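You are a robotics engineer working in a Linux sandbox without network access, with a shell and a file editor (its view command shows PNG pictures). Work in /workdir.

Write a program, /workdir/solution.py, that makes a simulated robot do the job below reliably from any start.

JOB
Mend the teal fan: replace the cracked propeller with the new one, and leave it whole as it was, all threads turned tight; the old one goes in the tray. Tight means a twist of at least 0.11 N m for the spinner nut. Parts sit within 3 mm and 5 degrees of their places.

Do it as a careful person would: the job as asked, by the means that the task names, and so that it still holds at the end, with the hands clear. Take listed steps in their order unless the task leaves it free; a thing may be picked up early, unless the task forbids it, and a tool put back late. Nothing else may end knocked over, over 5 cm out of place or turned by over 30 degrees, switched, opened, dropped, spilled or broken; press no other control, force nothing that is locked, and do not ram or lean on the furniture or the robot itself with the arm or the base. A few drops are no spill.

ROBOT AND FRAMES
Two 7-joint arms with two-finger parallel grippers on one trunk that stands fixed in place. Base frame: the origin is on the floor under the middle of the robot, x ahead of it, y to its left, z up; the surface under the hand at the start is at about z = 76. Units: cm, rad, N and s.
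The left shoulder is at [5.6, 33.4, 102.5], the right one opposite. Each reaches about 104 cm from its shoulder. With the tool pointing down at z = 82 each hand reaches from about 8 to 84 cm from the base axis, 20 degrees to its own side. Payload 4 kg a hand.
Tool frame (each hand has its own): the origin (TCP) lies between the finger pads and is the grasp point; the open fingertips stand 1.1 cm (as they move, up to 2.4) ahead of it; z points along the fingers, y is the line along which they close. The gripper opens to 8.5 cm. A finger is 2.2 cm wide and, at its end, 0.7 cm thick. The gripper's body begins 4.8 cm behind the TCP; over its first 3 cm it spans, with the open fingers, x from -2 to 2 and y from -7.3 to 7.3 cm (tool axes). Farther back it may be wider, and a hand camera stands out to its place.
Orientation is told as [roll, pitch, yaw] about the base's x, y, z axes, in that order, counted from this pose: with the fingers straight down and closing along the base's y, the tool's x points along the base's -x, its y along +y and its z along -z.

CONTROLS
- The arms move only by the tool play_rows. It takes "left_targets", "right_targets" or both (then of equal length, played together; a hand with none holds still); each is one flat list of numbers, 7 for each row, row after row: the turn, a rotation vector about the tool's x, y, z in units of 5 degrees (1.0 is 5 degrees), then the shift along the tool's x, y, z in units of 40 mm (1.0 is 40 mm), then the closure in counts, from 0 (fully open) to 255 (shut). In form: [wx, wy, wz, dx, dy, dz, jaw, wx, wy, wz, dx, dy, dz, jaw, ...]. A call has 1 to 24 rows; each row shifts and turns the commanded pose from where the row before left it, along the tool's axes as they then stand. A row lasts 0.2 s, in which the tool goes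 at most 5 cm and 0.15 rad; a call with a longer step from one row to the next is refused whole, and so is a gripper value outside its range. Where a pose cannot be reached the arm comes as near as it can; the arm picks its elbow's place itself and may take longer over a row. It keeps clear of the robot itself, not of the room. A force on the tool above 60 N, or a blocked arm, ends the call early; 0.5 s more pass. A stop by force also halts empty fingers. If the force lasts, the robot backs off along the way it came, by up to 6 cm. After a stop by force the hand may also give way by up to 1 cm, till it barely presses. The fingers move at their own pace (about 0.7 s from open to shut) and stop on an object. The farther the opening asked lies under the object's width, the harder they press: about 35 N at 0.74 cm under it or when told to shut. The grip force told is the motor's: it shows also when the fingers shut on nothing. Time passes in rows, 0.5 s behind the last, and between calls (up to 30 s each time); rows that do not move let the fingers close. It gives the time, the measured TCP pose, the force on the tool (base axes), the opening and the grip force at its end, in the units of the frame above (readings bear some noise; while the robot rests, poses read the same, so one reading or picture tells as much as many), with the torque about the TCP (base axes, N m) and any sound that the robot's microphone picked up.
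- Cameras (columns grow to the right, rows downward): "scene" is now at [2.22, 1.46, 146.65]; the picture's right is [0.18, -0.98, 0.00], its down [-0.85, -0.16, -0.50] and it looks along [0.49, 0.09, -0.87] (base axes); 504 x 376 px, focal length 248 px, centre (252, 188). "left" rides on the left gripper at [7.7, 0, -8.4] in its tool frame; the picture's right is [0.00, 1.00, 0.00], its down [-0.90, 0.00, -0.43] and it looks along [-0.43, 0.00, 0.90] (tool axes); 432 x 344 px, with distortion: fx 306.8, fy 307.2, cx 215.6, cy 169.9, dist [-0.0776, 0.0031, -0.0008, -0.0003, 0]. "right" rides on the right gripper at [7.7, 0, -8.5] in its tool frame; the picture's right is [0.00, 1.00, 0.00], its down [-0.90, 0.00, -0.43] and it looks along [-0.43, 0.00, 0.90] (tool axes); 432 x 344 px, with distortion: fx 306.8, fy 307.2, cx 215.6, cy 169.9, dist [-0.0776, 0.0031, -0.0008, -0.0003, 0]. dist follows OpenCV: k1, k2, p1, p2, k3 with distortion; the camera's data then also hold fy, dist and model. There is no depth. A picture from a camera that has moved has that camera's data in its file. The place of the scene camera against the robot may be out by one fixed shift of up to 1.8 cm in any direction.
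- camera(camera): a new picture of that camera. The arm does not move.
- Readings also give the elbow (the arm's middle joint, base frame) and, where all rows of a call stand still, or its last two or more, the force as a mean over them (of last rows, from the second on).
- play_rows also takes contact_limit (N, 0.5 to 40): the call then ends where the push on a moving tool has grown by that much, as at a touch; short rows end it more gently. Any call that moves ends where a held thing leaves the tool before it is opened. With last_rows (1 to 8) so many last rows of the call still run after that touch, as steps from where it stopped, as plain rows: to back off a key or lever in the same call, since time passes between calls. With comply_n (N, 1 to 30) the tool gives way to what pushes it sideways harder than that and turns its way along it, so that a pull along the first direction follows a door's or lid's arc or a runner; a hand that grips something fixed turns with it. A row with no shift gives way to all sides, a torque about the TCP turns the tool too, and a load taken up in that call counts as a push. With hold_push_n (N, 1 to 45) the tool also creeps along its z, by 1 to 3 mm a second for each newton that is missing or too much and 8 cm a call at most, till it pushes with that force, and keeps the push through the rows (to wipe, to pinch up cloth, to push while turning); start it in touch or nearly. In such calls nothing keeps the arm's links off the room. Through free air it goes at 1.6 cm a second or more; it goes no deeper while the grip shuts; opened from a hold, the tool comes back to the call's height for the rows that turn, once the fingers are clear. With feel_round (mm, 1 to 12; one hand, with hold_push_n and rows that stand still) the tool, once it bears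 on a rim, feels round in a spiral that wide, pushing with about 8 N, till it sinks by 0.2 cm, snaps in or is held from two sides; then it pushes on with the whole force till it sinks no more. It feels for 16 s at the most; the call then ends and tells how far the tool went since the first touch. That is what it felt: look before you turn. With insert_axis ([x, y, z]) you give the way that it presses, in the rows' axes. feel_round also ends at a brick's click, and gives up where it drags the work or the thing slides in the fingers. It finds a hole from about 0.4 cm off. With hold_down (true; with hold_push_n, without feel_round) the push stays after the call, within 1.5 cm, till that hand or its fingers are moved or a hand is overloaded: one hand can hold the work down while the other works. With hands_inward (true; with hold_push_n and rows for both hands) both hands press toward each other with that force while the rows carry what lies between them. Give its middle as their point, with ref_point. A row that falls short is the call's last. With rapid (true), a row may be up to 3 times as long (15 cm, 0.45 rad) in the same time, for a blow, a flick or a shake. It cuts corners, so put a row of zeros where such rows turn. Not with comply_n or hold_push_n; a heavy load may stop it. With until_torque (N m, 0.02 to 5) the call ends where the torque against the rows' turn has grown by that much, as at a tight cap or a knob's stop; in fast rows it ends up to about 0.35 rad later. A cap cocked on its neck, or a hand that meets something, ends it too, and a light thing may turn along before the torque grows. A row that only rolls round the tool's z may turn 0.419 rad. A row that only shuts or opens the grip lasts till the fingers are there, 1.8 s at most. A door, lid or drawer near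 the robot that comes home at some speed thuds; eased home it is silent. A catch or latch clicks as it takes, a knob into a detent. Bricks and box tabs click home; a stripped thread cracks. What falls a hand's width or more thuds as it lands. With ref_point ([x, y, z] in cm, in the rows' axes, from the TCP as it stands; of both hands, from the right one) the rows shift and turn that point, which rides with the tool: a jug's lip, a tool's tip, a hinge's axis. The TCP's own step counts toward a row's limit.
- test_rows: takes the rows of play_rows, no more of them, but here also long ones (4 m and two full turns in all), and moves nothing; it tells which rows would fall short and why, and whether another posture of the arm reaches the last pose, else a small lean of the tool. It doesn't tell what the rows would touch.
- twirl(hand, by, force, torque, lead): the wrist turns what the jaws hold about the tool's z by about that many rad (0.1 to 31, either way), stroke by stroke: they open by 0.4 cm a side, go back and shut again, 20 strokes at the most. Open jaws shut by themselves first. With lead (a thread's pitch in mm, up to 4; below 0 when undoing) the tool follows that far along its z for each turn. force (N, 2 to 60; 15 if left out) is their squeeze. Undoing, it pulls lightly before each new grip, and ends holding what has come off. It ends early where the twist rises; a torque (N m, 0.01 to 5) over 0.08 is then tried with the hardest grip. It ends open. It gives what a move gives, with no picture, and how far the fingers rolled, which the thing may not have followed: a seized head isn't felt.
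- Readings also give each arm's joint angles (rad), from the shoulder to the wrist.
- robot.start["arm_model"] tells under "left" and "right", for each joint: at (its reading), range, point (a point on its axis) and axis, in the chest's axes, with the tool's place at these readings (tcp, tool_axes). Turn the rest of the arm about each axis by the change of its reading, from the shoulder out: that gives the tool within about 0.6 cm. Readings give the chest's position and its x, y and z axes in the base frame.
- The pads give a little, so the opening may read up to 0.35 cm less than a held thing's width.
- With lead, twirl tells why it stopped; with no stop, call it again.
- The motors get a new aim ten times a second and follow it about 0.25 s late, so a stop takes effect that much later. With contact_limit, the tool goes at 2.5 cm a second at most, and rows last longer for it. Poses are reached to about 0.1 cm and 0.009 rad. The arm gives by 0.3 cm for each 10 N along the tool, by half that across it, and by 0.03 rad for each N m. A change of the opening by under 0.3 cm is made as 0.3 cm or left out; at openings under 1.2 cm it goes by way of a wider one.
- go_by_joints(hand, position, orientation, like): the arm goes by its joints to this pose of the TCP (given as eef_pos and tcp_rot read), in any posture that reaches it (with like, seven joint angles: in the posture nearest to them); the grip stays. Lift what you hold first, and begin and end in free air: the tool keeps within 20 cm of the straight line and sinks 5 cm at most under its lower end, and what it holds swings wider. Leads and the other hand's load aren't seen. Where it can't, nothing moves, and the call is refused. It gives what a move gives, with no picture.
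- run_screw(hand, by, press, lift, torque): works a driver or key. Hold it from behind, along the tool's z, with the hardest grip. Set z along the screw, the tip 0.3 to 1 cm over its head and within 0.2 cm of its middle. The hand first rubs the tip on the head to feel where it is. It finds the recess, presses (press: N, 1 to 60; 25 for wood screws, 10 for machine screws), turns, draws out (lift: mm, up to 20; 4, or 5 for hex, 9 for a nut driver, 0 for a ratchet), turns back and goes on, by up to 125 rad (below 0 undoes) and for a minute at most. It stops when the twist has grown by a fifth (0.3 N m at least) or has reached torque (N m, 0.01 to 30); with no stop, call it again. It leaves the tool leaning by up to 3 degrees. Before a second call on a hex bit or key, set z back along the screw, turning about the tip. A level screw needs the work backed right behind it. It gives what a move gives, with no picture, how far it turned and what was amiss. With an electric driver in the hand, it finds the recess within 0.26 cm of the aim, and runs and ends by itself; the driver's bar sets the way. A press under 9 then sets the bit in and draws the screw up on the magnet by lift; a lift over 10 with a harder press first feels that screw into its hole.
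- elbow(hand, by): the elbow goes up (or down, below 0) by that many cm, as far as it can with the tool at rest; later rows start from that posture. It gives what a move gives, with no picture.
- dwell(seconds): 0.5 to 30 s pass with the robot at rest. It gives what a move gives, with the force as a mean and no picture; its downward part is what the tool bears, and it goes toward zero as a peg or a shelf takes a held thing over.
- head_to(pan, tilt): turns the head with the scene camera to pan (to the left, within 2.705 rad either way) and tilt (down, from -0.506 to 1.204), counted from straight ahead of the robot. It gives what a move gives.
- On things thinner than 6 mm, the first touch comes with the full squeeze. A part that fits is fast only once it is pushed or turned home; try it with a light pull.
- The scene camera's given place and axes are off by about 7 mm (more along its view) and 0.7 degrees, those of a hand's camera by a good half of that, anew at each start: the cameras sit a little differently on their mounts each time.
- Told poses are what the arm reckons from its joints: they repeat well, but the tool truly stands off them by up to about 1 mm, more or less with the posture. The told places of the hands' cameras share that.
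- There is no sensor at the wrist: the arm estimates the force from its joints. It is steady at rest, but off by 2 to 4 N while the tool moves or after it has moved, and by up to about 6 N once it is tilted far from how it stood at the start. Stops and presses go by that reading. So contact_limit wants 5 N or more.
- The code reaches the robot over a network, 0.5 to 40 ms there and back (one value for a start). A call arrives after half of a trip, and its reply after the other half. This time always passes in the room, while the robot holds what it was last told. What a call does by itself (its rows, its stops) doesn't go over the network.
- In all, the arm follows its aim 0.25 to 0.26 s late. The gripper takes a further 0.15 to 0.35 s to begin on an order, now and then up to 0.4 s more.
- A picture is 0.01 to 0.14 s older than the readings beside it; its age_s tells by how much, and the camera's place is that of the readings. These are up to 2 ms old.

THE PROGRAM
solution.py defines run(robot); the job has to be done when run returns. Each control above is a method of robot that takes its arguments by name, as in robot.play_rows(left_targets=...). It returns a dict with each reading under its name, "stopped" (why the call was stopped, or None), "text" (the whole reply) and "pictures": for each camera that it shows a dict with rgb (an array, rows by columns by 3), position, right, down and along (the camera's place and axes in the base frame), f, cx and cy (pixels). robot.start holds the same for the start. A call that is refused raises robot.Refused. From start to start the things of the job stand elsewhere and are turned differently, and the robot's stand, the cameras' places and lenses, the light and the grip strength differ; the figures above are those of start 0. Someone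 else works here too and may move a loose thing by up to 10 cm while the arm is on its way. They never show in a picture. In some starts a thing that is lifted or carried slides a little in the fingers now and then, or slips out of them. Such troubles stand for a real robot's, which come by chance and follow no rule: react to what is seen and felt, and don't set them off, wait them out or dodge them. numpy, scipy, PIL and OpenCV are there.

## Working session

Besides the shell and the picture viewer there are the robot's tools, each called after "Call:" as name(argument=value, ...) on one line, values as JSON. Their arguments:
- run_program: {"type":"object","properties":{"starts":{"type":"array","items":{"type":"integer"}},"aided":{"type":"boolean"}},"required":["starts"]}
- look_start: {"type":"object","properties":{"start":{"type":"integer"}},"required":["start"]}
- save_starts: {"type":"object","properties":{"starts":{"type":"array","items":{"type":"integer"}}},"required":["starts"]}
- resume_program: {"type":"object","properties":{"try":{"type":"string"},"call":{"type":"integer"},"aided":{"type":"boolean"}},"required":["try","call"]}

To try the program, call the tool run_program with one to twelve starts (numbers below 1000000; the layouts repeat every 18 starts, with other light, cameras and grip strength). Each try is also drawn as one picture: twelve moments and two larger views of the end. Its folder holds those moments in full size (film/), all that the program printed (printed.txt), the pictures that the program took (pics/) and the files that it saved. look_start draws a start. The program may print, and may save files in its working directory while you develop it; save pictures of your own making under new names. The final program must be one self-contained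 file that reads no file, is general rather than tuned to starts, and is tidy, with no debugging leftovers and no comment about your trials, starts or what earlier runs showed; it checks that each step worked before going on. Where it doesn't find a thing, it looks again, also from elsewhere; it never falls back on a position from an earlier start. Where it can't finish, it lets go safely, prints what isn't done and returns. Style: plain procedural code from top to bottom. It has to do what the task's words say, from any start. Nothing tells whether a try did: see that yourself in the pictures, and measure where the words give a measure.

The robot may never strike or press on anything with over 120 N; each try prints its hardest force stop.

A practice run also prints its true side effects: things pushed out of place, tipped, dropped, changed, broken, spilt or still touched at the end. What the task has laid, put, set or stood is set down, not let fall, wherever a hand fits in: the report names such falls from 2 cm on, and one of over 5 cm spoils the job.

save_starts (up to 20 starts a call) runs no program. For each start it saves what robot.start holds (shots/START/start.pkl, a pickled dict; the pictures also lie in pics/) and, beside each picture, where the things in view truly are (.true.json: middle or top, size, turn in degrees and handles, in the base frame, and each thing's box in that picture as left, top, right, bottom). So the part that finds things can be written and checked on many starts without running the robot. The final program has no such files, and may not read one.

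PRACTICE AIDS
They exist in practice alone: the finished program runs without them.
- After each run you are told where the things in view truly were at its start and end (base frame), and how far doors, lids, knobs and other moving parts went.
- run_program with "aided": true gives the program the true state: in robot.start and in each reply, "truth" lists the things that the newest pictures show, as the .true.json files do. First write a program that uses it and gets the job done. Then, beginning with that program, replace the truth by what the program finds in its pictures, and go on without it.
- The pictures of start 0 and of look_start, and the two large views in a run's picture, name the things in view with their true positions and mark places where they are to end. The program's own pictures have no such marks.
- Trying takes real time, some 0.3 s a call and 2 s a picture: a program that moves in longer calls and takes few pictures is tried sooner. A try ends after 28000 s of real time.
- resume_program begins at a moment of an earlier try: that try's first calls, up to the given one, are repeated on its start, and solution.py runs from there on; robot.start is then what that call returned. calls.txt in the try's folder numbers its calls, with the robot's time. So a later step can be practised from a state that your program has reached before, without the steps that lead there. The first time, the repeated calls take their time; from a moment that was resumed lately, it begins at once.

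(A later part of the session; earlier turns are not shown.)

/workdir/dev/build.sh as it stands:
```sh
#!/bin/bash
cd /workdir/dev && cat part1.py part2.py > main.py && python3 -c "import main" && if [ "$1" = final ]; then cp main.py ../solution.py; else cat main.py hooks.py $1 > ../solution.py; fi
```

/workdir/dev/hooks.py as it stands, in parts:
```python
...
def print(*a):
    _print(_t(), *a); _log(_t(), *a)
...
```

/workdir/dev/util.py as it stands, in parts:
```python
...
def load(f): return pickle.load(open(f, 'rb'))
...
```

```bash
cd /workdir/runs/042_start102; cut -c1-260 log.txt; python3 - <<'E'
import pickle,glob
for f in sorted(glob.glob('*.pkl')):
    d=pickle.load(open(f,'rb')); r=d['r']; print(f,d['call'],r['right_eef_pos'],r['right_tcp_rot'][2],r['right_joint angles'][:3])
E
```

```text
[1537s #0] STEP click_on ['left clip']
    [1558s #10] locate left clip 003_right_locate [ 36.96 -44.2   76.  ] tri 0.71 true [37.1, -44.3, 76.9] tilt 82
    [1571s #15] look_closely left clip 005_right_look_closely (array([ 36.99, -44.12,  76.  ,   0.  ,   0.  ,   4.98]), 'on its side') true [37.1, -44.3, 76.9] tilt 82
    [1590s #23] free_place left clip [ 58.   -50.05]
    [1601s #26] play_rows right [57.97, -50.07, 78.44] [0.005, 0.007, -1.88] w 1.84 F [1.9, 1.8, 1.8] stopped in row 16 (right hand): touch 
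    [1604s #28] fetch left clip [ 58.01 -50.05  75.79]
    [1619s #34] play_rows right [57.64, -51.15, 78.65] [-0.003, -0.515, -1.88] w 1.84 F [0.1, 1.1, 3.8] stopped in row 13 (right hand): touch 
    [1622s #36] tip_over 
    [1636s #43] locate left clip 008_right_locate [ 57.16 -52.4   76.  ] tri 0.67 true [57.3, -52.3, 76.9] tilt 0
    [1642s #47] look_closely left clip 010_right_look_closely (array([ 57.31, -52.34,  76.  ,   0.  ,   0.  ,   1.65]), 'upright') true [57.3, -52.3, 76.9] tilt 0
    [1656s #54] measure_fan right 012_right_measure_fan score 0.68 fan [ 42.47 -18.52] 10.56 err [0.02 0.05] 0.6 tilt 0
    [1670s #58] pin_down left clip 013_right_reach_for score 0.76 pose [ 57.3  -52.36  76.  ] err [-0.   -0.06  0.  ] yawerr 0.0 tilt 0
    [1676s #62] look_in_hand 014_right_look_in_hand score 0.74 good True in hand [ 0.01 -0.05  2.77] pose [ 57.28 -52.38  76.  ] err [-0.02 -0.08  0.  ] yawerr 0.0 tilt 0
    [1682s #65] go_by_joints right [40.1, -15.84, 102.56] [-0.005, -0.003, -0.862] w 0.0 F [-0.6, 1.3, 1.7] stopped (right hand): the held thing left the tool; the commanded pose is now the measured one 
[1684s #66] Setback: the left clip has slipped out of the fingers
    [1712s #79] locate left clip 019_right_locate [ 43.17 -21.82  95.4 ] tri 0.76 true [43.1, -21.9, 96.4] tilt 94
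    [1731s #86] free_place left clip [ 58.   -50.05]
    [1742s #89] play_rows right [58.09, -49.96, 78.59] [0.001, 0.005, -1.88] w 1.89 F [-0.2, -0.1, 2.1] stopped in row 16 (right hand): touch 
    [1744s #91] fetch left clip [ 58.08 -49.98  75.94]
    [1758s #98] locate left clip 022_right_locate [ 57.98 -49.63  76.  ] tri 0.7 true [58.2, -49.7, 76.9] tilt 82
    [1767s #103] look_closely left clip 024_right_look_closely (array([ 58.19, -49.6 ,  76.  ,   0.  ,   0.  ,   4.37]), 'on its side') true [58.2, -49.7, 76.9] tilt 82
    [1786s #110] free_place left clip [ 58.   -50.05]
    [1793s #113] play_rows right [58.0, -49.92, 78.48] [0.001, 0.0, -1.876] w 1.89 F [-0.6, 2.8, 3.5] stopped in row 15 (right hand): touch 
    [1796s #115] fetch left clip [ 58.01 -49.94  75.83]
    [1815s #124] tip_over 
    [1829s #131] locate left clip 027_right_locate [ 57.31 -52.14  76.  ] tri 0.68 true [57.4, -52.2, 76.9] tilt 0
    [1835s #135] look_closely left clip 029_right_look_closely (array([ 57.33, -52.22,  76.  ,   0.  ,   0.  ,   1.87]), 'upright') true [57.4, -52.2, 76.9] tilt 0
    [1850s #142] measure_fan right 031_right_measure_fan score 0.69 fan [ 42.54 -18.48] 10.58 err [0.1  0.08] 0.6 tilt 0
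    [1865s #146] pin_down left clip 032_right_reach_for score 0.76 pose [ 57.35 -52.21  76.  ] err [-0.05 -0.01  0.  ] yawerr 0.0 tilt 0
    [1870s #150] look_in_hand 033_right_look_in_hand score 0.73 good True in hand [ 0.01 -0.06  2.81] pose [ 57.3 -52.3  76. ] err [-0.  -0.1  0. ] yawerr 0.0 tilt 1
    [1879s #155] look_in_hand 034_right_look_in_hand score 0.79 good True in hand [0.11 0.05 2.81] pose [34.29 -8.71 95.61] err [-0.01  0.09  0.11] yawerr 0.0 tilt 0
    [1879s #155] find_post [34.25 -8.83] from model [-0.03  0.01] score 0.73
    [1884s #157] play_rows right [34.31, -8.93, 95.38] [0.001, 0.0, -0.862] w 1.84 F [0.3, 1.0, 2.8] stopped in row 15 (right hand): touch 
    [1884s #157] lower_onto left clip off [0.02 0.01 0.09]
    [1887s #158] play_rows right [34.24, -8.91, 94.76] [0.003, 0.0, -0.862] w 1.84 F [-0.9, 0.7, 0.5] heard: snap | stopped in row 11 (right hand): touch 
[1890s #160] RESULT True
[1890s #160] STEP inspect []
    [1900s #167] measure_fan right 036_right_measure_fan score 0.69 fan [ 42.55 -18.51] 10.62 err [0.11 0.06] 0.6 tilt 0
    [1900s #167] sits_right True dome score 0.78 off [-0.01 -0.01  0.  ] pose [ 42.54 -18.51  91.78] err [-0.   -0.03  0.08] yawerr -0.4 tilt 0
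001_right_locate.pkl 4 [32.84, -39.17, 102.54] 1.531 [-2.332, 0.047, -2.087]
002_right_locate.pkl 8 [36.95, -44.19, 102.48] 0.602 [-1.449, 0.419, -1.491]
003_right_locate.pkl 10 [36.94, -44.14, 102.47] 2.199 [-1.342, 0.813, -1.868]
004_right_look_closely.pkl 12 [36.98, -44.2, 84.0] -2.8 [-1.203, 1.169, -1.637]
005_right_look_closely.pkl 15 [36.99, -44.2, 84.03] -2.0 [-1.196, 1.21, -1.676]
006_right_locate.pkl 39 [58.09, -50.1, 102.48] 2.03 [-0.728, 0.757, -0.934]
007_right_locate.pkl 41 [57.31, -52.37, 102.52] 1.18 [-0.714, 0.703, -0.761]
008_right_locate.pkl 43 [57.29, -52.38, 102.5] 2.782 [-0.815, 0.82, -1.11]
009_right_look_closely.pkl 45 [57.2, -52.41, 83.96] -2.012 [-0.915, 1.143, -1.265]
010_right_look_closely.pkl 47 [57.19, -52.4, 83.94] -2.004 [-0.918, 1.152, -1.281]
011_right_measure_fan.pkl 51 [42.47, -18.48, 106.42] -1.199 [-0.492, 0.546, -1.419]
012_right_measure_fan.pkl 54 [42.56, -18.49, 106.46] 2.681 [-0.216, 0.286, -0.777]
013_right_reach_for.pkl 58 [57.19, -52.38, 83.24] -0.86 [-0.817, 0.976, -0.916]
014_right_look_in_hand.pkl 62 [57.33, -52.34, 78.77] -0.86 [-0.799, 1.035, -0.869]
015_right_locate.pkl 70 [42.56, -19.72, 110.57] 2.089 [-0.033, 0.215, -0.482]
016_right_locate.pkl 72 [54.06, -17.46, 106.46] 2.442 [0.026, 0.529, -0.525]
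017_right_locate.pkl 74 [54.02, -17.43, 106.55] -2.239 [-0.143, 0.618, -0.909]
018_right_locate.pkl 77 [43.24, -21.74, 106.51] 1.237 [0.005, 0.213, -0.361]
019_right_locate.pkl 79 [43.26, -21.74, 106.55] 2.831 [-0.187, 0.248, -0.616]
020_right_locate.pkl 94 [57.97, -49.98, 102.45] 2.037 [-0.424, 0.607, -0.211]
021_right_locate.pkl 96 [57.93, -49.6, 102.45] 1.232 [-0.321, 0.586, -0.016]
022_right_locate.pkl 98 [57.94, -49.62, 102.45] 2.833 [-0.499, 0.621, -0.37]
023_right_look_closely.pkl 101 [57.94, -49.59, 84.01] -0.84 [-0.764, 0.953, -0.906]
024_right_look_closely.pkl 103 [57.95, -49.59, 84.02] -0.822 [-0.764, 0.955, -0.909]
025_right_locate.pkl 127 [58.03, -49.96, 102.5] 2.033 [-0.347, 0.597, -0.058]
026_right_locate.pkl 129 [57.32, -52.33, 102.56] 1.185 [-0.29, 0.599, 0.147]
027_right_locate.pkl 131 [57.36, -52.29, 102.5] 2.785 [-0.466, 0.614, -0.213]
028_right_look_closely.pkl 133 [57.34, -52.19, 84.07] -2.018 [-0.635, 0.829, -0.511]
029_right_look_closely.pkl 135 [57.34, -52.19, 84.08] -2.0 [-0.639, 0.831, -0.515]
030_right_measure_fan.pkl 139 [42.46, -18.5, 106.49] -1.201 [-0.496, 0.543, -1.417]
031_right_measure_fan.pkl 142 [42.46, -18.55, 106.45] 2.681 [-0.204, 0.284, -0.766]
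032_right_reach_for.pkl 146 [57.28, -52.18, 83.23] -0.86 [-0.819, 0.979, -0.925]
033_right_look_in_hand.pkl 150 [57.35, -52.27, 78.81] -0.86 [-0.805, 1.038, -0.878]
034_right_look_in_hand.pkl 155 [34.32, -8.83, 98.42] -0.862 [-0.127, 0.449, -1.166]
035_right_measure_fan.pkl 164 [42.57, -18.43, 106.52] -1.199 [-0.497, 0.539, -1.417]
036_right_measure_fan.pkl 167 [42.53, -18.4, 106.48] 2.683 [-0.202, 0.286, -0.768]
037_scene_run.pkl 172 [44.0, -60.53, 110.51] -1.573 [-1.218, 0.611, -1.187]
```

```bash
cd /workdir/dev && cp part1.py part1_v11.py && cp part2.py part2_v11.py && ./build.sh final && cp ../solution.py final_v11.py && awk 'length>120' ../solution.py | wc -l; wc -l ../solution.py; grep -n "truth\|open(\|pickle\|_dev" ../solution.py; python3 -m pyflakes ../solution.py 2>&1 | head
```

```text
0
1348 ../solution.py
python3.13: No module named pyflakes
```

Call:
run_program(starts=[105,106,107,108,109,110,111,112,113,114,115,116])

```text
start 105: the program ran to its end; ended at 1183 s after 375 calls; force stops 0; side effects: none; picture: runs/043_start105/film.png
truly, at the start (base frame, cm): teal fan middle [51.6, -3.6, 84.8], turned -88.0 degrees; new propeller middle [46.7, -33.1, 77.5], turned -136.0 degrees; wire dome middle [51.6, -3.6, 94.5], turned -88.0 degrees; spinner nut middle [50.6, -3.7, 93.4], turned -88.0 degrees; push-on clip middle [63.3, -3.2, 93.3], turned -88.0 degrees; push-on clip middle [43.9, 7.1, 93.3], turned -88.0 degrees; push-on clip middle [44.7, -14.9, 93.3], turned -88.0 degrees; cracked propeller middle [50.7, -4.6, 90.7], turned -88.0 degrees; tray top [36.9, 26.6, 76.4], turned -87.0 degrees; tray middle [36.9, 26.6, 77.7], turned -87.0 degrees
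truly, at the end (base frame, cm): teal fan middle [51.6, -3.7, 84.8], turned -88.0 degrees; new propeller middle [50.7, -4.6, 90.7], turned -88.0 degrees; wire dome middle [51.7, -3.7, 94.5], turned -88.0 degrees; push-on clip middle [63.3, -3.3, 93.3], turned -88.0 degrees; push-on clip middle [43.9, 7.1, 93.3], turned -89.0 degrees; push-on clip middle [44.7, -14.9, 93.3], turned -87.0 degrees; cracked propeller middle [37.1, 25.6, 77.9], turned -88.0 degrees; tray top [36.9, 26.6, 76.4], turned -87.0 degrees; test block lid middle [57.3, 35.0, 79.0], turned to -0.0 degrees (shut 0.0, open 100.0); new white capacitor middle [53.1, 58.7, 76.9], turned -70.0 degrees; quick-connect test block middle [58.0, 35.0, 78.1], turned -90.0 degrees; tray middle [36.9, 26.6, 77.7], turned -87.0 degrees; new black capacitor middle [60.3, 61.9, 76.9], turned -20.0 degrees; red motor lead middle [75.5, -39.7, 83.2]; taped splice middle [71.4, -50.7, 76.5], turned -90.0 degrees
truly, parts that move: test block lid turns from 0 (shut) to 100 (open) degrees: -0 at the start, -0 to -0 on the way, -0 at the end; fan head turns from 0 (shut) to 35 (open) degrees: 0.1 at the start, 0.1 to 0.1 on the way, 0.1 at the end; fan rotor turns from 0 (shut) to 360 (open) degrees: -0 at the start, -0 to -0 on the way, -0 at the end
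The fan is mended.

start 106: the program ran to its end; ended at 1181 s after 371 calls; force stops 0; side effects: none; picture: runs/043_start106/film.png
truly, at the start (base frame, cm): teal fan middle [42.9, -8.9, 84.8], turned -72.0 degrees; new propeller middle [34.4, -40.6, 77.5], turned -57.0 degrees; wire dome middle [42.9, -8.9, 94.5], turned -72.0 degrees; push-on clip middle [54.1, -5.3, 93.3], turned -72.0 degrees; push-on clip middle [32.6, -0.7, 93.3], turned -72.0 degrees; push-on clip middle [39.4, -21.6, 93.3], turned -72.0 degrees; cracked propeller middle [42.3, -10.1, 90.7], turned -72.0 degrees; tray top [32.8, 22.5, 76.4], turned -83.0 degrees; tray middle [32.8, 22.5, 77.7], turned -83.0 degrees
truly, at the end (base frame, cm): teal fan middle [42.9, -8.9, 84.8], turned -72.0 degrees; new propeller middle [42.3, -10.2, 90.7], turned -73.0 degrees; wire dome middle [42.9, -8.9, 94.5], turned -72.0 degrees; push-on clip middle [54.1, -5.2, 93.3], turned -72.0 degrees; push-on clip middle [32.5, -0.8, 93.3], turned -72.0 degrees; push-on clip middle [39.5, -21.7, 93.3], turned -72.0 degrees; cracked propeller middle [33.3, 21.5, 77.9], turned -72.0 degrees; tray top [32.8, 22.5, 76.4], turned -83.0 degrees; new white capacitor middle [48.1, 53.7, 76.9], turned -70.0 degrees; test block lid middle [52.3, 30.0, 79.0], turned to -0.0 degrees (shut 0.0, open 100.0); new black capacitor middle [55.3, 56.9, 76.9], turned -20.0 degrees; quick-connect test block middle [53.0, 30.0, 78.1], turned -90.0 degrees; red motor lead middle [70.5, -44.7, 83.2]; capacitor meter middle [58.0, 65.0, 78.3], turned -90.0 degrees; taped splice middle [66.4, -55.7, 76.5], turned -90.0 degrees; fan head middle [76.9, -45.4, 86.1], turned to 0.1 degrees (shut 0.0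, open 35.0)
truly, parts that move: fan head turns from 0 (shut) to 35 (open) degrees: 0.1 at the start, 0.1 to 0.1 on the way, 0.1 at the end; test block lid turns from 0 (shut) to 100 (open) degrees: -0 at the start, -0 to -0 on the way, -0 at the end; fan rotor turns from 0 (shut) to 360 (open) degrees: -0 at the start, -0 to -0 on the way, -0 at the end
The fan is mended.

start 107: the program ran to its end; ended at 1177 s after 366 calls; force stops 0; side effects: none; picture: runs/043_start107/film.png
truly, at the start (base frame, cm): teal fan middle [47.3, 0.5, 84.8], turned -102.0 degrees; new propeller middle [45.4, -33.5, 77.5], turned -42.0 degrees; wire dome middle [47.3, 0.5, 94.5], turned -102.0 degrees; spinner nut middle [46.4, 0.7, 93.4], turned -102.0 degrees; push-on clip middle [42.4, 12.8, 93.3], turned -102.0 degrees; push-on clip middle [38.0, -8.8, 93.3], turned -102.0 degrees; cracked propeller middle [46.2, -0.2, 90.7], turned -102.0 degrees; tray top [37.5, 30.9, 76.4], turned -91.0 degrees
truly, at the end (base frame, cm): teal fan middle [47.1, 0.4, 84.8], turned -102.0 degrees; new propeller middle [46.0, -0.3, 90.7], turned -103.0 degrees; wire dome middle [47.2, 0.4, 94.5], turned -103.0 degrees; push-on clip middle [42.4, 12.7, 93.3], turned -103.0 degrees; push-on clip middle [37.6, -8.7, 93.3], turned -102.0 degrees; cracked propeller middle [37.4, 29.9, 77.9], turned -102.0 degrees; tray top [37.5, 30.9, 76.4], turned -91.0 degrees; test block lid middle [57.3, 40.0, 79.0], turned to -0.0 degrees (shut 0.0, open 100.0); quick-connect test block middle [58.0, 40.0, 78.1], turned -90.0 degrees; tray middle [37.5, 30.9, 77.7], turned -91.0 degrees; new white capacitor middle [53.1, 63.7, 76.9], turned -70.0 degrees; red motor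 lead middle [75.5, -34.7, 83.2]; new black capacitor middle [60.3, 66.9, 76.9], turned -20.0 degrees; taped splice middle [71.4, -45.7, 76.5], turned -90.0 degrees
truly, parts that move: test block lid turns from 0 (shut) to 100 (open) degrees: -0 at the start, -0 to -0 on the way, -0 at the end; fan head turns from 0 (shut) to 35 (open) degrees: 0.1 at the start, 0.1 to 0.1 on the way, 0.1 at the end; fan rotor turns from 0 (shut) to 360 (open) degrees: -0 at the start, -0 to -0 on the way, -0 at the end
The fan is mended.

start 108: the program ran to its end; ended at 1193 s after 374 calls; force stops 0; side effects: none; picture: runs/043_start108/film.png
truly, at the start (base frame, cm): teal fan middle [39.8, 3.8, 84.8], turned -83.0 degrees; new propeller middle [42.9, -23.9, 77.5], turned 28.0 degrees; wire dome middle [39.8, 3.8, 94.5], turned -83.0 degrees; push-on clip middle [51.4, 5.3, 93.3], turned -83.0 degrees; push-on clip middle [31.1, 13.7, 93.3], turned -83.0 degrees; push-on clip middle [34.0, -8.1, 93.3], turned -83.0 degrees; cracked propeller middle [39.0, 2.7, 90.7], turned -83.0 degrees; tray top [37.8, 34.9, 76.4], turned -88.0 degrees; tray middle [37.8, 34.9, 77.7], turned -88.0 degrees; test block lid middle [57.3, 40.0, 79.0], turned to -0.0 degrees (shut 0.0, open 100.0); quick-connect test block middle [58.0, 40.0, 78.1], turned -90.0 degrees
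truly, at the end (base frame, cm): teal fan middle [39.8, 3.6, 84.8], turned -81.0 degrees; new propeller middle [39.7, 4.0, 90.7], turned 38.0 degrees; wire dome middle [39.8, 3.6, 94.5], turned -81.0 degrees; push-on clip middle [51.5, 5.4, 93.3], turned -82.0 degrees; push-on clip middle [31.0, 13.4, 93.3], turned -83.0 degrees; push-on clip middle [34.3, -8.3, 93.3], turned -81.0 degrees; cracked propeller middle [37.9, 33.9, 77.9], turned -83.0 degrees; tray top [37.8, 34.9, 76.4], turned -88.0 degrees; test block lid middle [57.3, 40.0, 79.0], turned to -0.0 degrees (shut 0.0, open 100.0); tray middle [37.8, 34.9, 77.7], turned -88.0 degrees; quick-connect test block middle [58.0, 40.0, 78.1], turned -90.0 degrees; new white capacitor middle [53.1, 63.7, 76.9], turned -70.0 degrees; red motor lead middle [75.5, -34.7, 83.2]; new black capacitor middle [60.3, 66.9, 76.9], turned -20.0 degrees; taped splice middle [71.4, -45.7, 76.5], turned -90.0 degrees
truly, parts that move: test block lid turns from 0 (shut) to 100 (open) degrees: -0 at the start, -0 to -0 on the way, -0 at the end; fan head turns from 0 (shut) to 35 (open) degrees: 0.1 at the start, 0.1 to 0.1 on the way, 0.1 at the end; fan rotor turns from 0 (shut) to 360 (open) degrees: -0 at the start, -0 to -0 on the way, -0 at the end
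The fan is mended.

start 109: the program ran to its end; ended at 1188 s after 369 calls; force stops 0; side effects: none; picture: runs/043_start109/film.png
truly, at the start (base frame, cm): teal fan middle [43.1, -18.6, 84.8], turned -87.0 degrees; new propeller middle [42.4, -47.3, 77.5], turned 136.0 degrees; wire dome middle [43.1, -18.6, 94.5], turned -87.0 degrees; spinner nut middle [42.1, -18.6, 93.4], turned -87.0 degrees; push-on clip middle [54.8, -18.0, 93.3], turned -87.0 degrees; push-on clip middle [35.3, -7.9, 93.3], turned -87.0 degrees; push-on clip middle [36.3, -29.9, 93.3], turned -87.0 degrees; cracked propeller middle [42.2, -19.6, 90.7], turned -87.0 degrees; tray top [37.7, 12.3, 76.4], turned -95.0 degrees; tray middle [37.7, 12.3, 77.7], turned -95.0 degrees; test block lid middle [57.2, 20.0, 79.0], turned to -0.0 degrees (shut 0.0, open 100.0)
truly, at the end (base frame, cm): teal fan middle [43.1, -18.6, 84.8], turned -87.0 degrees; new propeller middle [41.3, -18.2, 90.7], turned 153.0 degrees; wire dome middle [43.0, -18.6, 94.5], turned -88.0 degrees; push-on clip middle [54.8, -18.1, 93.3], turned 71.0 degrees; push-on clip middle [35.3, -7.9, 93.3], turned -88.0 degrees; push-on clip middle [36.3, -29.9, 93.3], turned -86.0 degrees; cracked propeller middle [37.7, 11.3, 77.9], turned -87.0 degrees; tray top [37.7, 12.3, 76.4], turned -95.0 degrees; new white capacitor middle [53.1, 43.7, 76.9], turned -70.0 degrees; new black capacitor middle [60.3, 46.9, 76.9], turned -20.0 degrees; capacitor meter middle [63.0, 55.0, 78.3], turned -90.0 degrees; insulating tape middle [52.0, 65.0, 76.9], turned -90.0 degrees; red motor lead middle [75.5, -54.7, 83.2]; test block lid middle [57.2, 20.0, 79.0], turned to -0.0 degrees (shut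 0.0, open 100.0); quick-connect test block middle [58.0, 20.0, 78.1], turned -90.0 degrees; taped splice middle [71.4, -65.7, 76.5], turned -90.0 degrees
truly, parts that move: test block lid turns from 0 (shut) to 100 (open) degrees: -0 at the start, -0 to -0 on the way, -0 at the end; fan head turns from 0 (shut) to 35 (open) degrees: 0.1 at the start, 0.1 to 0.1 on the way, 0.1 at the end; fan rotor turns from 0 (shut) to 360 (open) degrees: -0 at the start, -0 to -0 on the way, -0 at the end
The fan is mended.

start 110: the program ran to its end; ended at 1173 s after 373 calls; force stops 0; side effects: none; picture: runs/043_start110/film.png
truly, at the start (base frame, cm): teal fan middle [40.5, -9.2, 84.8], turned -88.0 degrees; new propeller middle [36.7, -44.3, 77.5], turned 19.0 degrees; wire dome middle [40.5, -9.2, 94.5], turned -88.0 degrees; push-on clip middle [52.2, -8.9, 93.3], turned -88.0 degrees; push-on clip middle [32.9, 1.5, 93.3], turned -88.0 degrees; push-on clip middle [33.5, -20.5, 93.3], turned -88.0 degrees; cracked propeller middle [39.6, -10.2, 90.7], turned -88.0 degrees; tray top [32.1, 20.5, 76.4], turned -85.0 degrees; tray middle [32.1, 20.5, 77.7], turned -85.0 degrees
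truly, at the end (base frame, cm): teal fan middle [40.5, -9.3, 84.8], turned -88.0 degrees; new propeller middle [40.4, -8.8, 90.7], turned 31.0 degrees; wire dome middle [40.6, -9.3, 94.5], turned -88.0 degrees; push-on clip middle [52.3, -9.0, 93.3], turned -88.0 degrees; push-on clip middle [32.9, 1.5, 93.3], turned -91.0 degrees; push-on clip middle [33.5, -20.5, 93.3], turned -84.0 degrees; cracked propeller middle [32.4, 19.4, 77.9], turned -88.0 degrees; tray top [32.1, 20.5, 76.4], turned -85.0 degrees; new white capacitor middle [48.1, 53.7, 76.9], turned -70.0 degrees; test block lid middle [52.2, 30.0, 79.0], turned to -0.0 degrees (shut 0.0, open 100.0); new black capacitor middle [55.3, 56.9, 76.9], turned -20.0 degrees; quick-connect test block middle [53.0, 30.0, 78.1], turned -90.0 degrees; red motor lead middle [70.5, -44.7, 83.2]; capacitor meter middle [58.0, 65.0, 78.3], turned -90.0 degrees; taped splice middle [66.4, -55.7, 76.5], turned -90.0 degrees; fan head middle [77.0, -45.4, 86.1], turned to 0.1 degrees (shut 0.0, open 35.0)
truly, parts that move: fan head turns from 0 (shut) to 35 (open) degrees: 0.1 at the start, 0.1 to 0.1 on the way, 0.1 at the end; test block lid turns from 0 (shut) to 100 (open) degrees: -0 at the start, -0 to -0 on the way, -0 at the end; fan rotor turns from 0 (shut) to 360 (open) degrees: -0 at the start, -0 to -0 on the way, -0 at the end
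The fan is mended.

start 111: the program ran to its end; ended at 1183 s after 379 calls; force stops 0; side effects: none; picture: runs/043_start111/film.png
truly, at the start (base frame, cm): teal fan middle [40.7, -15.8, 84.8], turned -83.0 degrees; new propeller middle [34.9, -46.8, 77.5], turned -146.0 degrees; wire dome middle [40.7, -15.8, 94.5], turned -83.0 degrees; spinner nut middle [39.8, -15.9, 93.4], turned -83.0 degrees; push-on clip middle [52.4, -14.3, 93.3], turned -83.0 degrees; push-on clip middle [32.1, -5.8, 93.3], turned -83.0 degrees; push-on clip middle [34.9, -27.6, 93.3], turned -83.0 degrees; cracked propeller middle [39.9, -16.8, 90.7], turned -83.0 degrees; tray top [31.2, 19.6, 76.4], turned -89.0 degrees; red motor lead middle [70.5, -49.7, 83.2]; teal fan leaflet middle [71.6, -1.6, 89.3], turned -90.0 degrees; fan head middle [76.9, -50.4, 86.1], turned to 0.1 degrees (shut 0.0, open 35.0); test block lid middle [52.2, 25.0, 79.0], turned to -0.0 degrees (shut 0.0, open 100.0)
truly, at the end (base frame, cm): teal fan middle [40.7, -15.8, 84.8], turned -83.0 degrees; new propeller middle [38.9, -15.6, 90.7], turned 156.0 degrees; wire dome middle [40.7, -15.8, 94.5], turned -83.0 degrees; push-on clip middle [52.4, -14.3, 93.3], turned -83.0 degrees; push-on clip middle [32.1, -5.8, 93.3], turned -84.0 degrees; push-on clip middle [34.9, -27.6, 93.3], turned -83.0 degrees; cracked propeller middle [31.5, 18.5, 77.9], turned -83.0 degrees; tray top [31.2, 19.6, 76.4], turned -89.0 degrees; new white capacitor middle [48.1, 48.7, 76.9], turned -70.0 degrees; meter test key middle [50.8, 60.0, 79.8], slid to -0.0 (shut 0.0, open 0.2); new black capacitor middle [55.3, 51.9, 76.9], turned -20.0 degrees; test block lid middle [52.2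, 25.0, 79.0], turned to -0.0 degrees (shut 0.0, open 100.0); capacitor meter middle [58.0, 60.0, 78.3], turned -90.0 degrees; red motor lead middle [70.5, -49.7, 83.2]; quick-connect test block middle [53.0, 25.0, 78.1], turned -90.0 degrees; taped splice middle [66.4, -60.7, 76.5], turned -90.0 degrees
truly, parts that move: fan head turns from 0 (shut) to 35 (open) degrees: 0.1 at the start, 0.1 to 0.1 on the way, 0.1 at the end; test block lid turns from 0 (shut) to 100 (open) degrees: -0 at the start, -0 to -0 on the way, -0 at the end; meter test key slides from 0 (shut) to 2 (open) mm: -0 at the start, -0 to -0 on the way, -0 at the end; fan rotor turns from 0 (shut) to 360 (open) degrees: -0 at the start, -0 to -0 on the way, -0 at the end
The fan is mended.

start 112: the program ran to its end; ended at 1165 s after 367 calls; force stops 0; side effects: none; picture: runs/043_start112/film.png
truly, at the start (base frame, cm): teal fan middle [46.5, 3.1, 84.8], turned -94.0 degrees; new propeller middle [40.3, -25.2, 77.5], turned -133.0 degrees; wire dome middle [46.5, 3.1, 94.5], turned -94.0 degrees; spinner nut middle [45.5, 3.2, 93.4], turned -94.0 degrees; push-on clip middle [58.2, 2.2, 93.3], turned -94.0 degrees; push-on clip middle [40.0, 14.6, 93.3], turned -94.0 degrees; push-on clip middle [38.4, -7.3, 93.3], turned -94.0 degrees; cracked propeller middle [45.5, 2.2, 90.7], turned -94.0 degrees; tray top [37.1, 30.4, 76.4], turned -95.0 degrees
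truly, at the end (base frame, cm): teal fan middle [46.4, 3.0, 84.8], turned -95.0 degrees; new propeller middle [45.3, 2.1, 90.7], turned -95.0 degrees; wire dome middle [46.4, 3.0, 94.5], turned -95.0 degrees; push-on clip middle [58.1, 2.0, 93.3], turned -95.0 degrees; push-on clip middle [40.0, 14.6, 93.3], turned -97.0 degrees; push-on clip middle [38.2, -7.4, 93.3], turned -95.0 degrees; cracked propeller middle [37.2, 29.3, 77.9], turned -94.0 degrees; tray top [37.1, 30.4, 76.4], turned -95.0 degrees; test block lid middle [57.3, 40.0, 79.0], turned to -0.0 degrees (shut 0.0, open 100.0); quick-connect test block middle [58.0, 40.0, 78.1], turned -90.0 degrees; tray middle [37.1, 30.4, 77.7], turned -95.0 degrees; new white capacitor middle [53.1, 63.7, 76.9], turned -70.0 degrees; red motor lead middle [75.5, -34.7, 83.2]; new black capacitor middle [60.3, 66.9, 76.9], turned -20.0 degrees; taped splice middle [71.4, -45.7, 76.5], turned -90.0 degrees
truly, parts that move: test block lid turns from 0 (shut) to 100 (open) degrees: -0 at the start, -0 to -0 on the way, -0 at the end; fan head turns from 0 (shut) to 35 (open) degrees: 0.1 at the start, 0.1 to 0.1 on the way, 0.1 at the end; fan rotor turns from 0 (shut) to 360 (open) degrees: -0 at the start, -0 to -0 on the way, -0 at the end
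The fan is mended.

start 113: the program ran to its end; ended at 1170 s after 363 calls; force stops 0; side effects: none; picture: runs/043_start113/film.png
truly, at the start (base frame, cm): teal fan middle [47.7, -7.7, 84.8], turned -74.0 degrees; new propeller middle [47.5, -39.1, 77.5], turned 40.0 degrees; wire dome middle [47.7, -7.7, 94.5], turned -74.0 degrees; spinner nut middle [46.8, -8.0, 93.4], turned -74.0 degrees; push-on clip middle [59.1, -4.6, 93.3], turned -74.0 degrees; push-on clip middle [37.7, 0.9, 93.3], turned -74.0 degrees; push-on clip middle [43.7, -20.3, 93.3], turned -74.0 degrees; cracked propeller middle [47.1, -8.9, 90.7], turned -74.0 degrees; tray top [41.1, 22.2, 76.4], turned -91.0 degrees; tray middle [41.1, 22.2, 77.7], turned -91.0 degrees
truly, at the end (base frame, cm): teal fan middle [47.7, -7.8, 84.8], turned -74.0 degrees; new propeller middle [47.5, -7.4, 90.7], turned 44.0 degrees; wire dome middle [47.8, -7.8, 94.5], turned -74.0 degrees; push-on clip middle [37.7, 0.8, 93.3], turned -76.0 degrees; push-on clip middle [43.8, -20.3, 93.3], turned -73.0 degrees; cracked propeller middle [41.6, 21.1, 77.9], turned -74.0 degrees; tray top [41.1, 22.2, 76.4], turned -91.0 degrees; new white capacitor middle [58.1, 53.7, 76.9], turned -70.0 degrees; test block lid middle [62.3, 30.0, 79.0], turned to -0.0 degrees (shut 0.0, open 100.0); tray middle [41.1, 22.2, 77.7], turned -91.0 degrees; quick-connect test block middle [63.0, 30.0, 78.1], turned -90.0 degrees; new black capacitor middle [65.3, 56.9, 76.9], turned -20.0 degrees
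truly, parts that move: test block lid turns from 0 (shut) to 100 (open) degrees: -0 at the start, -0 to -0 on the way, -0 at the end; fan head turns from 0 (shut) to 35 (open) degrees: 0.1 at the start, 0.1 to 0.1 on the way, 0.1 at the end; fan rotor turns from 0 (shut) to 360 (open) degrees: -0 at the start, -0 to -0 on the way, -0 at the end
The fan is mended.

start 114: the program ran to its end; ended at 1214 s after 385 calls; force stops 0; side effects: none; picture: runs/043_start114/film.png
truly, at the start (base frame, cm): teal fan middle [37.1, -16.5, 84.8], turned -83.0 degrees; new propeller middle [40.0, -47.3, 77.5], turned 139.0 degrees; wire dome middle [37.1, -16.5, 94.5], turned -83.0 degrees; spinner nut middle [36.2, -16.6, 93.4], turned -83.0 degrees; push-on clip middle [48.8, -15.1, 93.3], turned -83.0 degrees; push-on clip middle [28.6, -6.5, 93.3], turned -83.0 degrees; push-on clip middle [31.2, -28.3, 93.3], turned -83.0 degrees; cracked propeller middle [36.3, -17.6, 90.7], turned -83.0 degrees; tray top [32.3, 11.0, 76.4], turned -84.0 degrees; teal fan leaflet middle [70.9, -11.0, 89.3], turned -93.0 degrees; test block lid middle [52.2, 20.0, 79.0], turned to -0.0 degrees (shut 0.0, open 100.0); tray middle [32.3, 11.0, 77.7], turned -84.0 degrees; quick-connect test block middle [53.0, 20.0, 78.1], turned -90.0 degrees
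truly, at the end (base frame, cm): teal fan middle [37.1, -16.6, 84.8], turned -88.0 degrees; new propeller middle [35.4, -16.2, 90.7], turned 150.0 degrees; wire dome middle [37.1, -16.6, 94.5], turned -88.0 degrees; push-on clip middle [48.9, -16.3, 93.3], turned -83.0 degrees; push-on clip middle [29.5, -5.9, 93.3], turned -84.0 degrees; push-on clip middle [30.2, -27.9, 93.3], turned -82.0 degrees; cracked propeller middle [32.4, 10.0, 77.9], turned -84.0 degrees; tray top [32.3, 11.0, 76.4], turned -84.0 degrees; new white capacitor middle [48.1, 43.7, 76.9], turned -70.0 degrees; new black capacitor middle [55.3, 46.9, 76.9], turned -20.0 degrees; capacitor meter middle [58.0, 55.0, 78.3], turned -90.0 degrees; red motor lead middle [70.5, -54.7, 83.2]; test block lid middle [52.2, 20.0, 79.0], turned to -0.0 degrees (shut 0.0, open 100.0); fan head middle [76.9, -55.4, 86.1], turned to 0.1 degrees (shut 0.0, open 35.0); taped splice middle [66.4, -65.7, 76.5], turned -90.0 degrees; quick-connect test block middle [53.0, 20.0, 78.1], turned -90.0 degrees
truly, parts that move: test block lid turns from 0 (shut) to 100 (open) degrees: -0 at the start, -0 to -0 on the way, -0 at the end; fan head turns from 0 (shut) to 35 (open) degrees: 0.1 at the start, 0.1 to 0.1 on the way, 0.1 at the end; fan rotor turns from 0 (shut) to 360 (open) degrees: -0 at the start, -0 to -0 on the way, -0 at the end
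The fan is mended.

start 115: the program ran to its end; ended at 1207 s after 379 calls; force stops 0; side effects: none; picture: runs/043_start115/film.png
truly, at the start (base frame, cm): teal fan middle [34.6, -21.4, 84.8], turned -96.0 degrees; new propeller middle [40.6, -51.3, 77.5], turned 1.0 degrees; wire dome middle [34.6, -21.4, 94.5], turned -96.0 degrees; spinner nut middle [33.6, -21.3, 93.4], turned -96.0 degrees; push-on clip middle [46.3, -22.6, 93.3], turned -96.0 degrees; push-on clip middle [28.4, -9.7, 93.3], turned -96.0 degrees; push-on clip middle [26.2, -31.6, 93.3], turned -96.0 degrees; cracked propeller middle [33.5, -22.3, 90.7], turned -96.0 degrees; tray top [32.5, 9.3, 76.4], turned -90.0 degrees; teal fan leaflet middle [71.3, -8.5, 89.3], turned -92.0 degrees; test block lid middle [52.2, 20.0, 79.0], turned to -0.0 degrees (shut 0.0, open 100.0); quick-connect test block middle [53.0, 20.0, 78.1], turned -90.0 degrees; tray middle [32.5, 9.3, 77.7], turned -90.0 degrees
truly, at the end (base frame, cm): teal fan middle [34.5, -21.4, 84.8], turned -96.0 degrees; new propeller middle [34.5, -21.0, 90.7], turned 24.0 degrees; wire dome middle [34.5, -21.4, 94.5], turned -96.0 degrees; push-on clip middle [46.2, -22.6, 93.3], turned -96.0 degrees; push-on clip middle [28.4, -9.7, 93.3], turned -96.0 degrees; push-on clip middle [26.1, -31.6, 93.3], turned -96.0 degrees; cracked propeller middle [32.2, 8.4, 77.9], turned -95.0 degrees; tray top [32.5, 9.3, 76.4], turned -90.0 degrees; meter test key middle [50.8, 55.0, 79.8], slid to -0.0 (shut 0.0, open 0.2); new white capacitor middle [48.1, 43.7, 76.9], turned -70.0 degrees; new black capacitor middle [55.3, 46.9, 76.9], turned -20.0 degrees; capacitor meter middle [58.0, 55.0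, 78.3], turned -90.0 degrees; red motor lead middle [70.5, -54.7, 83.2]; taped splice middle [66.4, -65.7, 76.5], turned -90.0 degrees; test block lid middle [52.2, 20.0, 79.0], turned to -0.0 degrees (shut 0.0, open 100.0); fan head middle [77.0, -55.4, 86.1], turned to 0.1 degrees (shut 0.0, open 35.0)
truly, parts that move: test block lid turns from 0 (shut) to 100 (open) degrees: -0 at the start, -0 to -0 on the way, -0 at the end; fan head turns from 0 (shut) to 35 (open) degrees: 0.1 at the start, 0.1 to 0.1 on the way, 0.1 at the end; meter test key slides from 0 (shut) to 2 (open) mm: -0 at the start, -0 to -0 on the way, -0 at the end; fan rotor turns from 0 (shut) to 360 (open) degrees: -0 at the start, -0 to -0 on the way, -0 at the end
The fan is mended.

start 116: the program ran to its end; ended at 1188 s after 379 calls; force stops 0; side effects: none; picture: runs/043_start116/film.png
truly, at the start (base frame, cm): teal fan middle [40.6, -0.7, 84.8], turned -98.0 degrees; new propeller middle [40.5, -31.7, 77.5], turned -122.0 degrees; wire dome middle [40.6, -0.7, 94.5], turned -98.0 degrees; push-on clip middle [52.3, -2.2, 93.3], turned -98.0 degrees; push-on clip middle [34.8, 11.2, 93.3], turned -98.0 degrees; push-on clip middle [31.9, -10.6, 93.3], turned -98.0 degrees; cracked propeller middle [39.6, -1.5, 90.7], turned -98.0 degrees; tray top [37.0, 31.4, 76.4], turned -84.0 degrees
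truly, at the end (base frame, cm): teal fan middle [40.6, -0.8, 84.8], turned -97.0 degrees; new propeller middle [39.6, -1.7, 90.7], turned -95.0 degrees; wire dome middle [40.6, -0.8, 94.5], turned -97.0 degrees; push-on clip middle [52.3, -2.3, 93.3], turned -98.0 degrees; push-on clip middle [34.7, 11.0, 93.3], turned -98.0 degrees; push-on clip middle [32.0, -10.8, 93.3], turned -97.0 degrees; cracked propeller middle [37.2, 30.7, 77.9], turned -97.0 degrees; tray top [37.0, 31.4, 76.4], turned -84.0 degrees; test block lid middle [57.3, 40.0, 79.0], turned to -0.0 degrees (shut 0.0, open 100.0); quick-connect test block middle [58.0, 40.0, 78.1], turned -90.0 degrees; tray middle [37.0, 31.4, 77.7], turned -84.0 degrees; new white capacitor middle [53.1, 63.7, 76.9], turned -70.0 degrees; red motor lead middle [75.5, -34.7, 83.2]; new black capacitor middle [60.3, 66.9, 76.9], turned -20.0 degrees; taped splice middle [71.4, -45.7, 76.5], turned -90.0 degrees
truly, parts that move: test block lid turns from 0 (shut) to 100 (open) degrees: -0 at the start, -0 to -0 on the way, -0 at the end; fan head turns from 0 (shut) to 35 (open) degrees: 0.1 at the start, 0.1 to 0.1 on the way, 0.1 at the end; fan rotor turns from 0 (shut) to 360 (open) degrees: -0 at the start, -0 to -0 on the way, -0 at the end
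The fan is mended.
```

```bash
cd /workdir && cat dev/endm.py; python3 dev/endm.py 043; cat runs/043_*/printed.txt | sort | uniq -c
```

```text
import sys,glob,cv2,numpy as np,json,re
ims=[];nuts=[]
for d in sorted(glob.glob(f'runs/{sys.argv[1]}_start*'),key=lambda d:int(d.split('start')[1])):
    calls=[l.split() for l in open(d+'/calls.txt') if l[0].isdigit()]
    pics=sorted(glob.glob(d+'/pics/*_right.png'))
    im=cv2.imread(pics[-2]); cv2.putText(im,d.split('start')[1],(4,16),0,.55,(0,255,255),2); ims.append(im)
    last=max(i for i,c in enumerate(calls) if c[-1]=='twirl')
    after=sum(c[-1]=='camera' for c in calls[last:])
    im=cv2.imread(pics[-after])[60:232,108:324].copy(); cv2.putText(im,d.split('start')[1],(4,16),0,.55,(0,255,255),2); nuts.append(im)
while len(ims)%4: ims.append(ims[0]*0)
while len(nuts)%8: nuts.append(nuts[0]*0)
cv2.imwrite('v/end.png',np.vstack([np.hstack(ims[i:i+4]) for i in range(0,len(ims),4)]+[np.hstack(nuts[i:i+8]) for i in range(0,len(nuts),8)]))
     12 The fan is mended.
```

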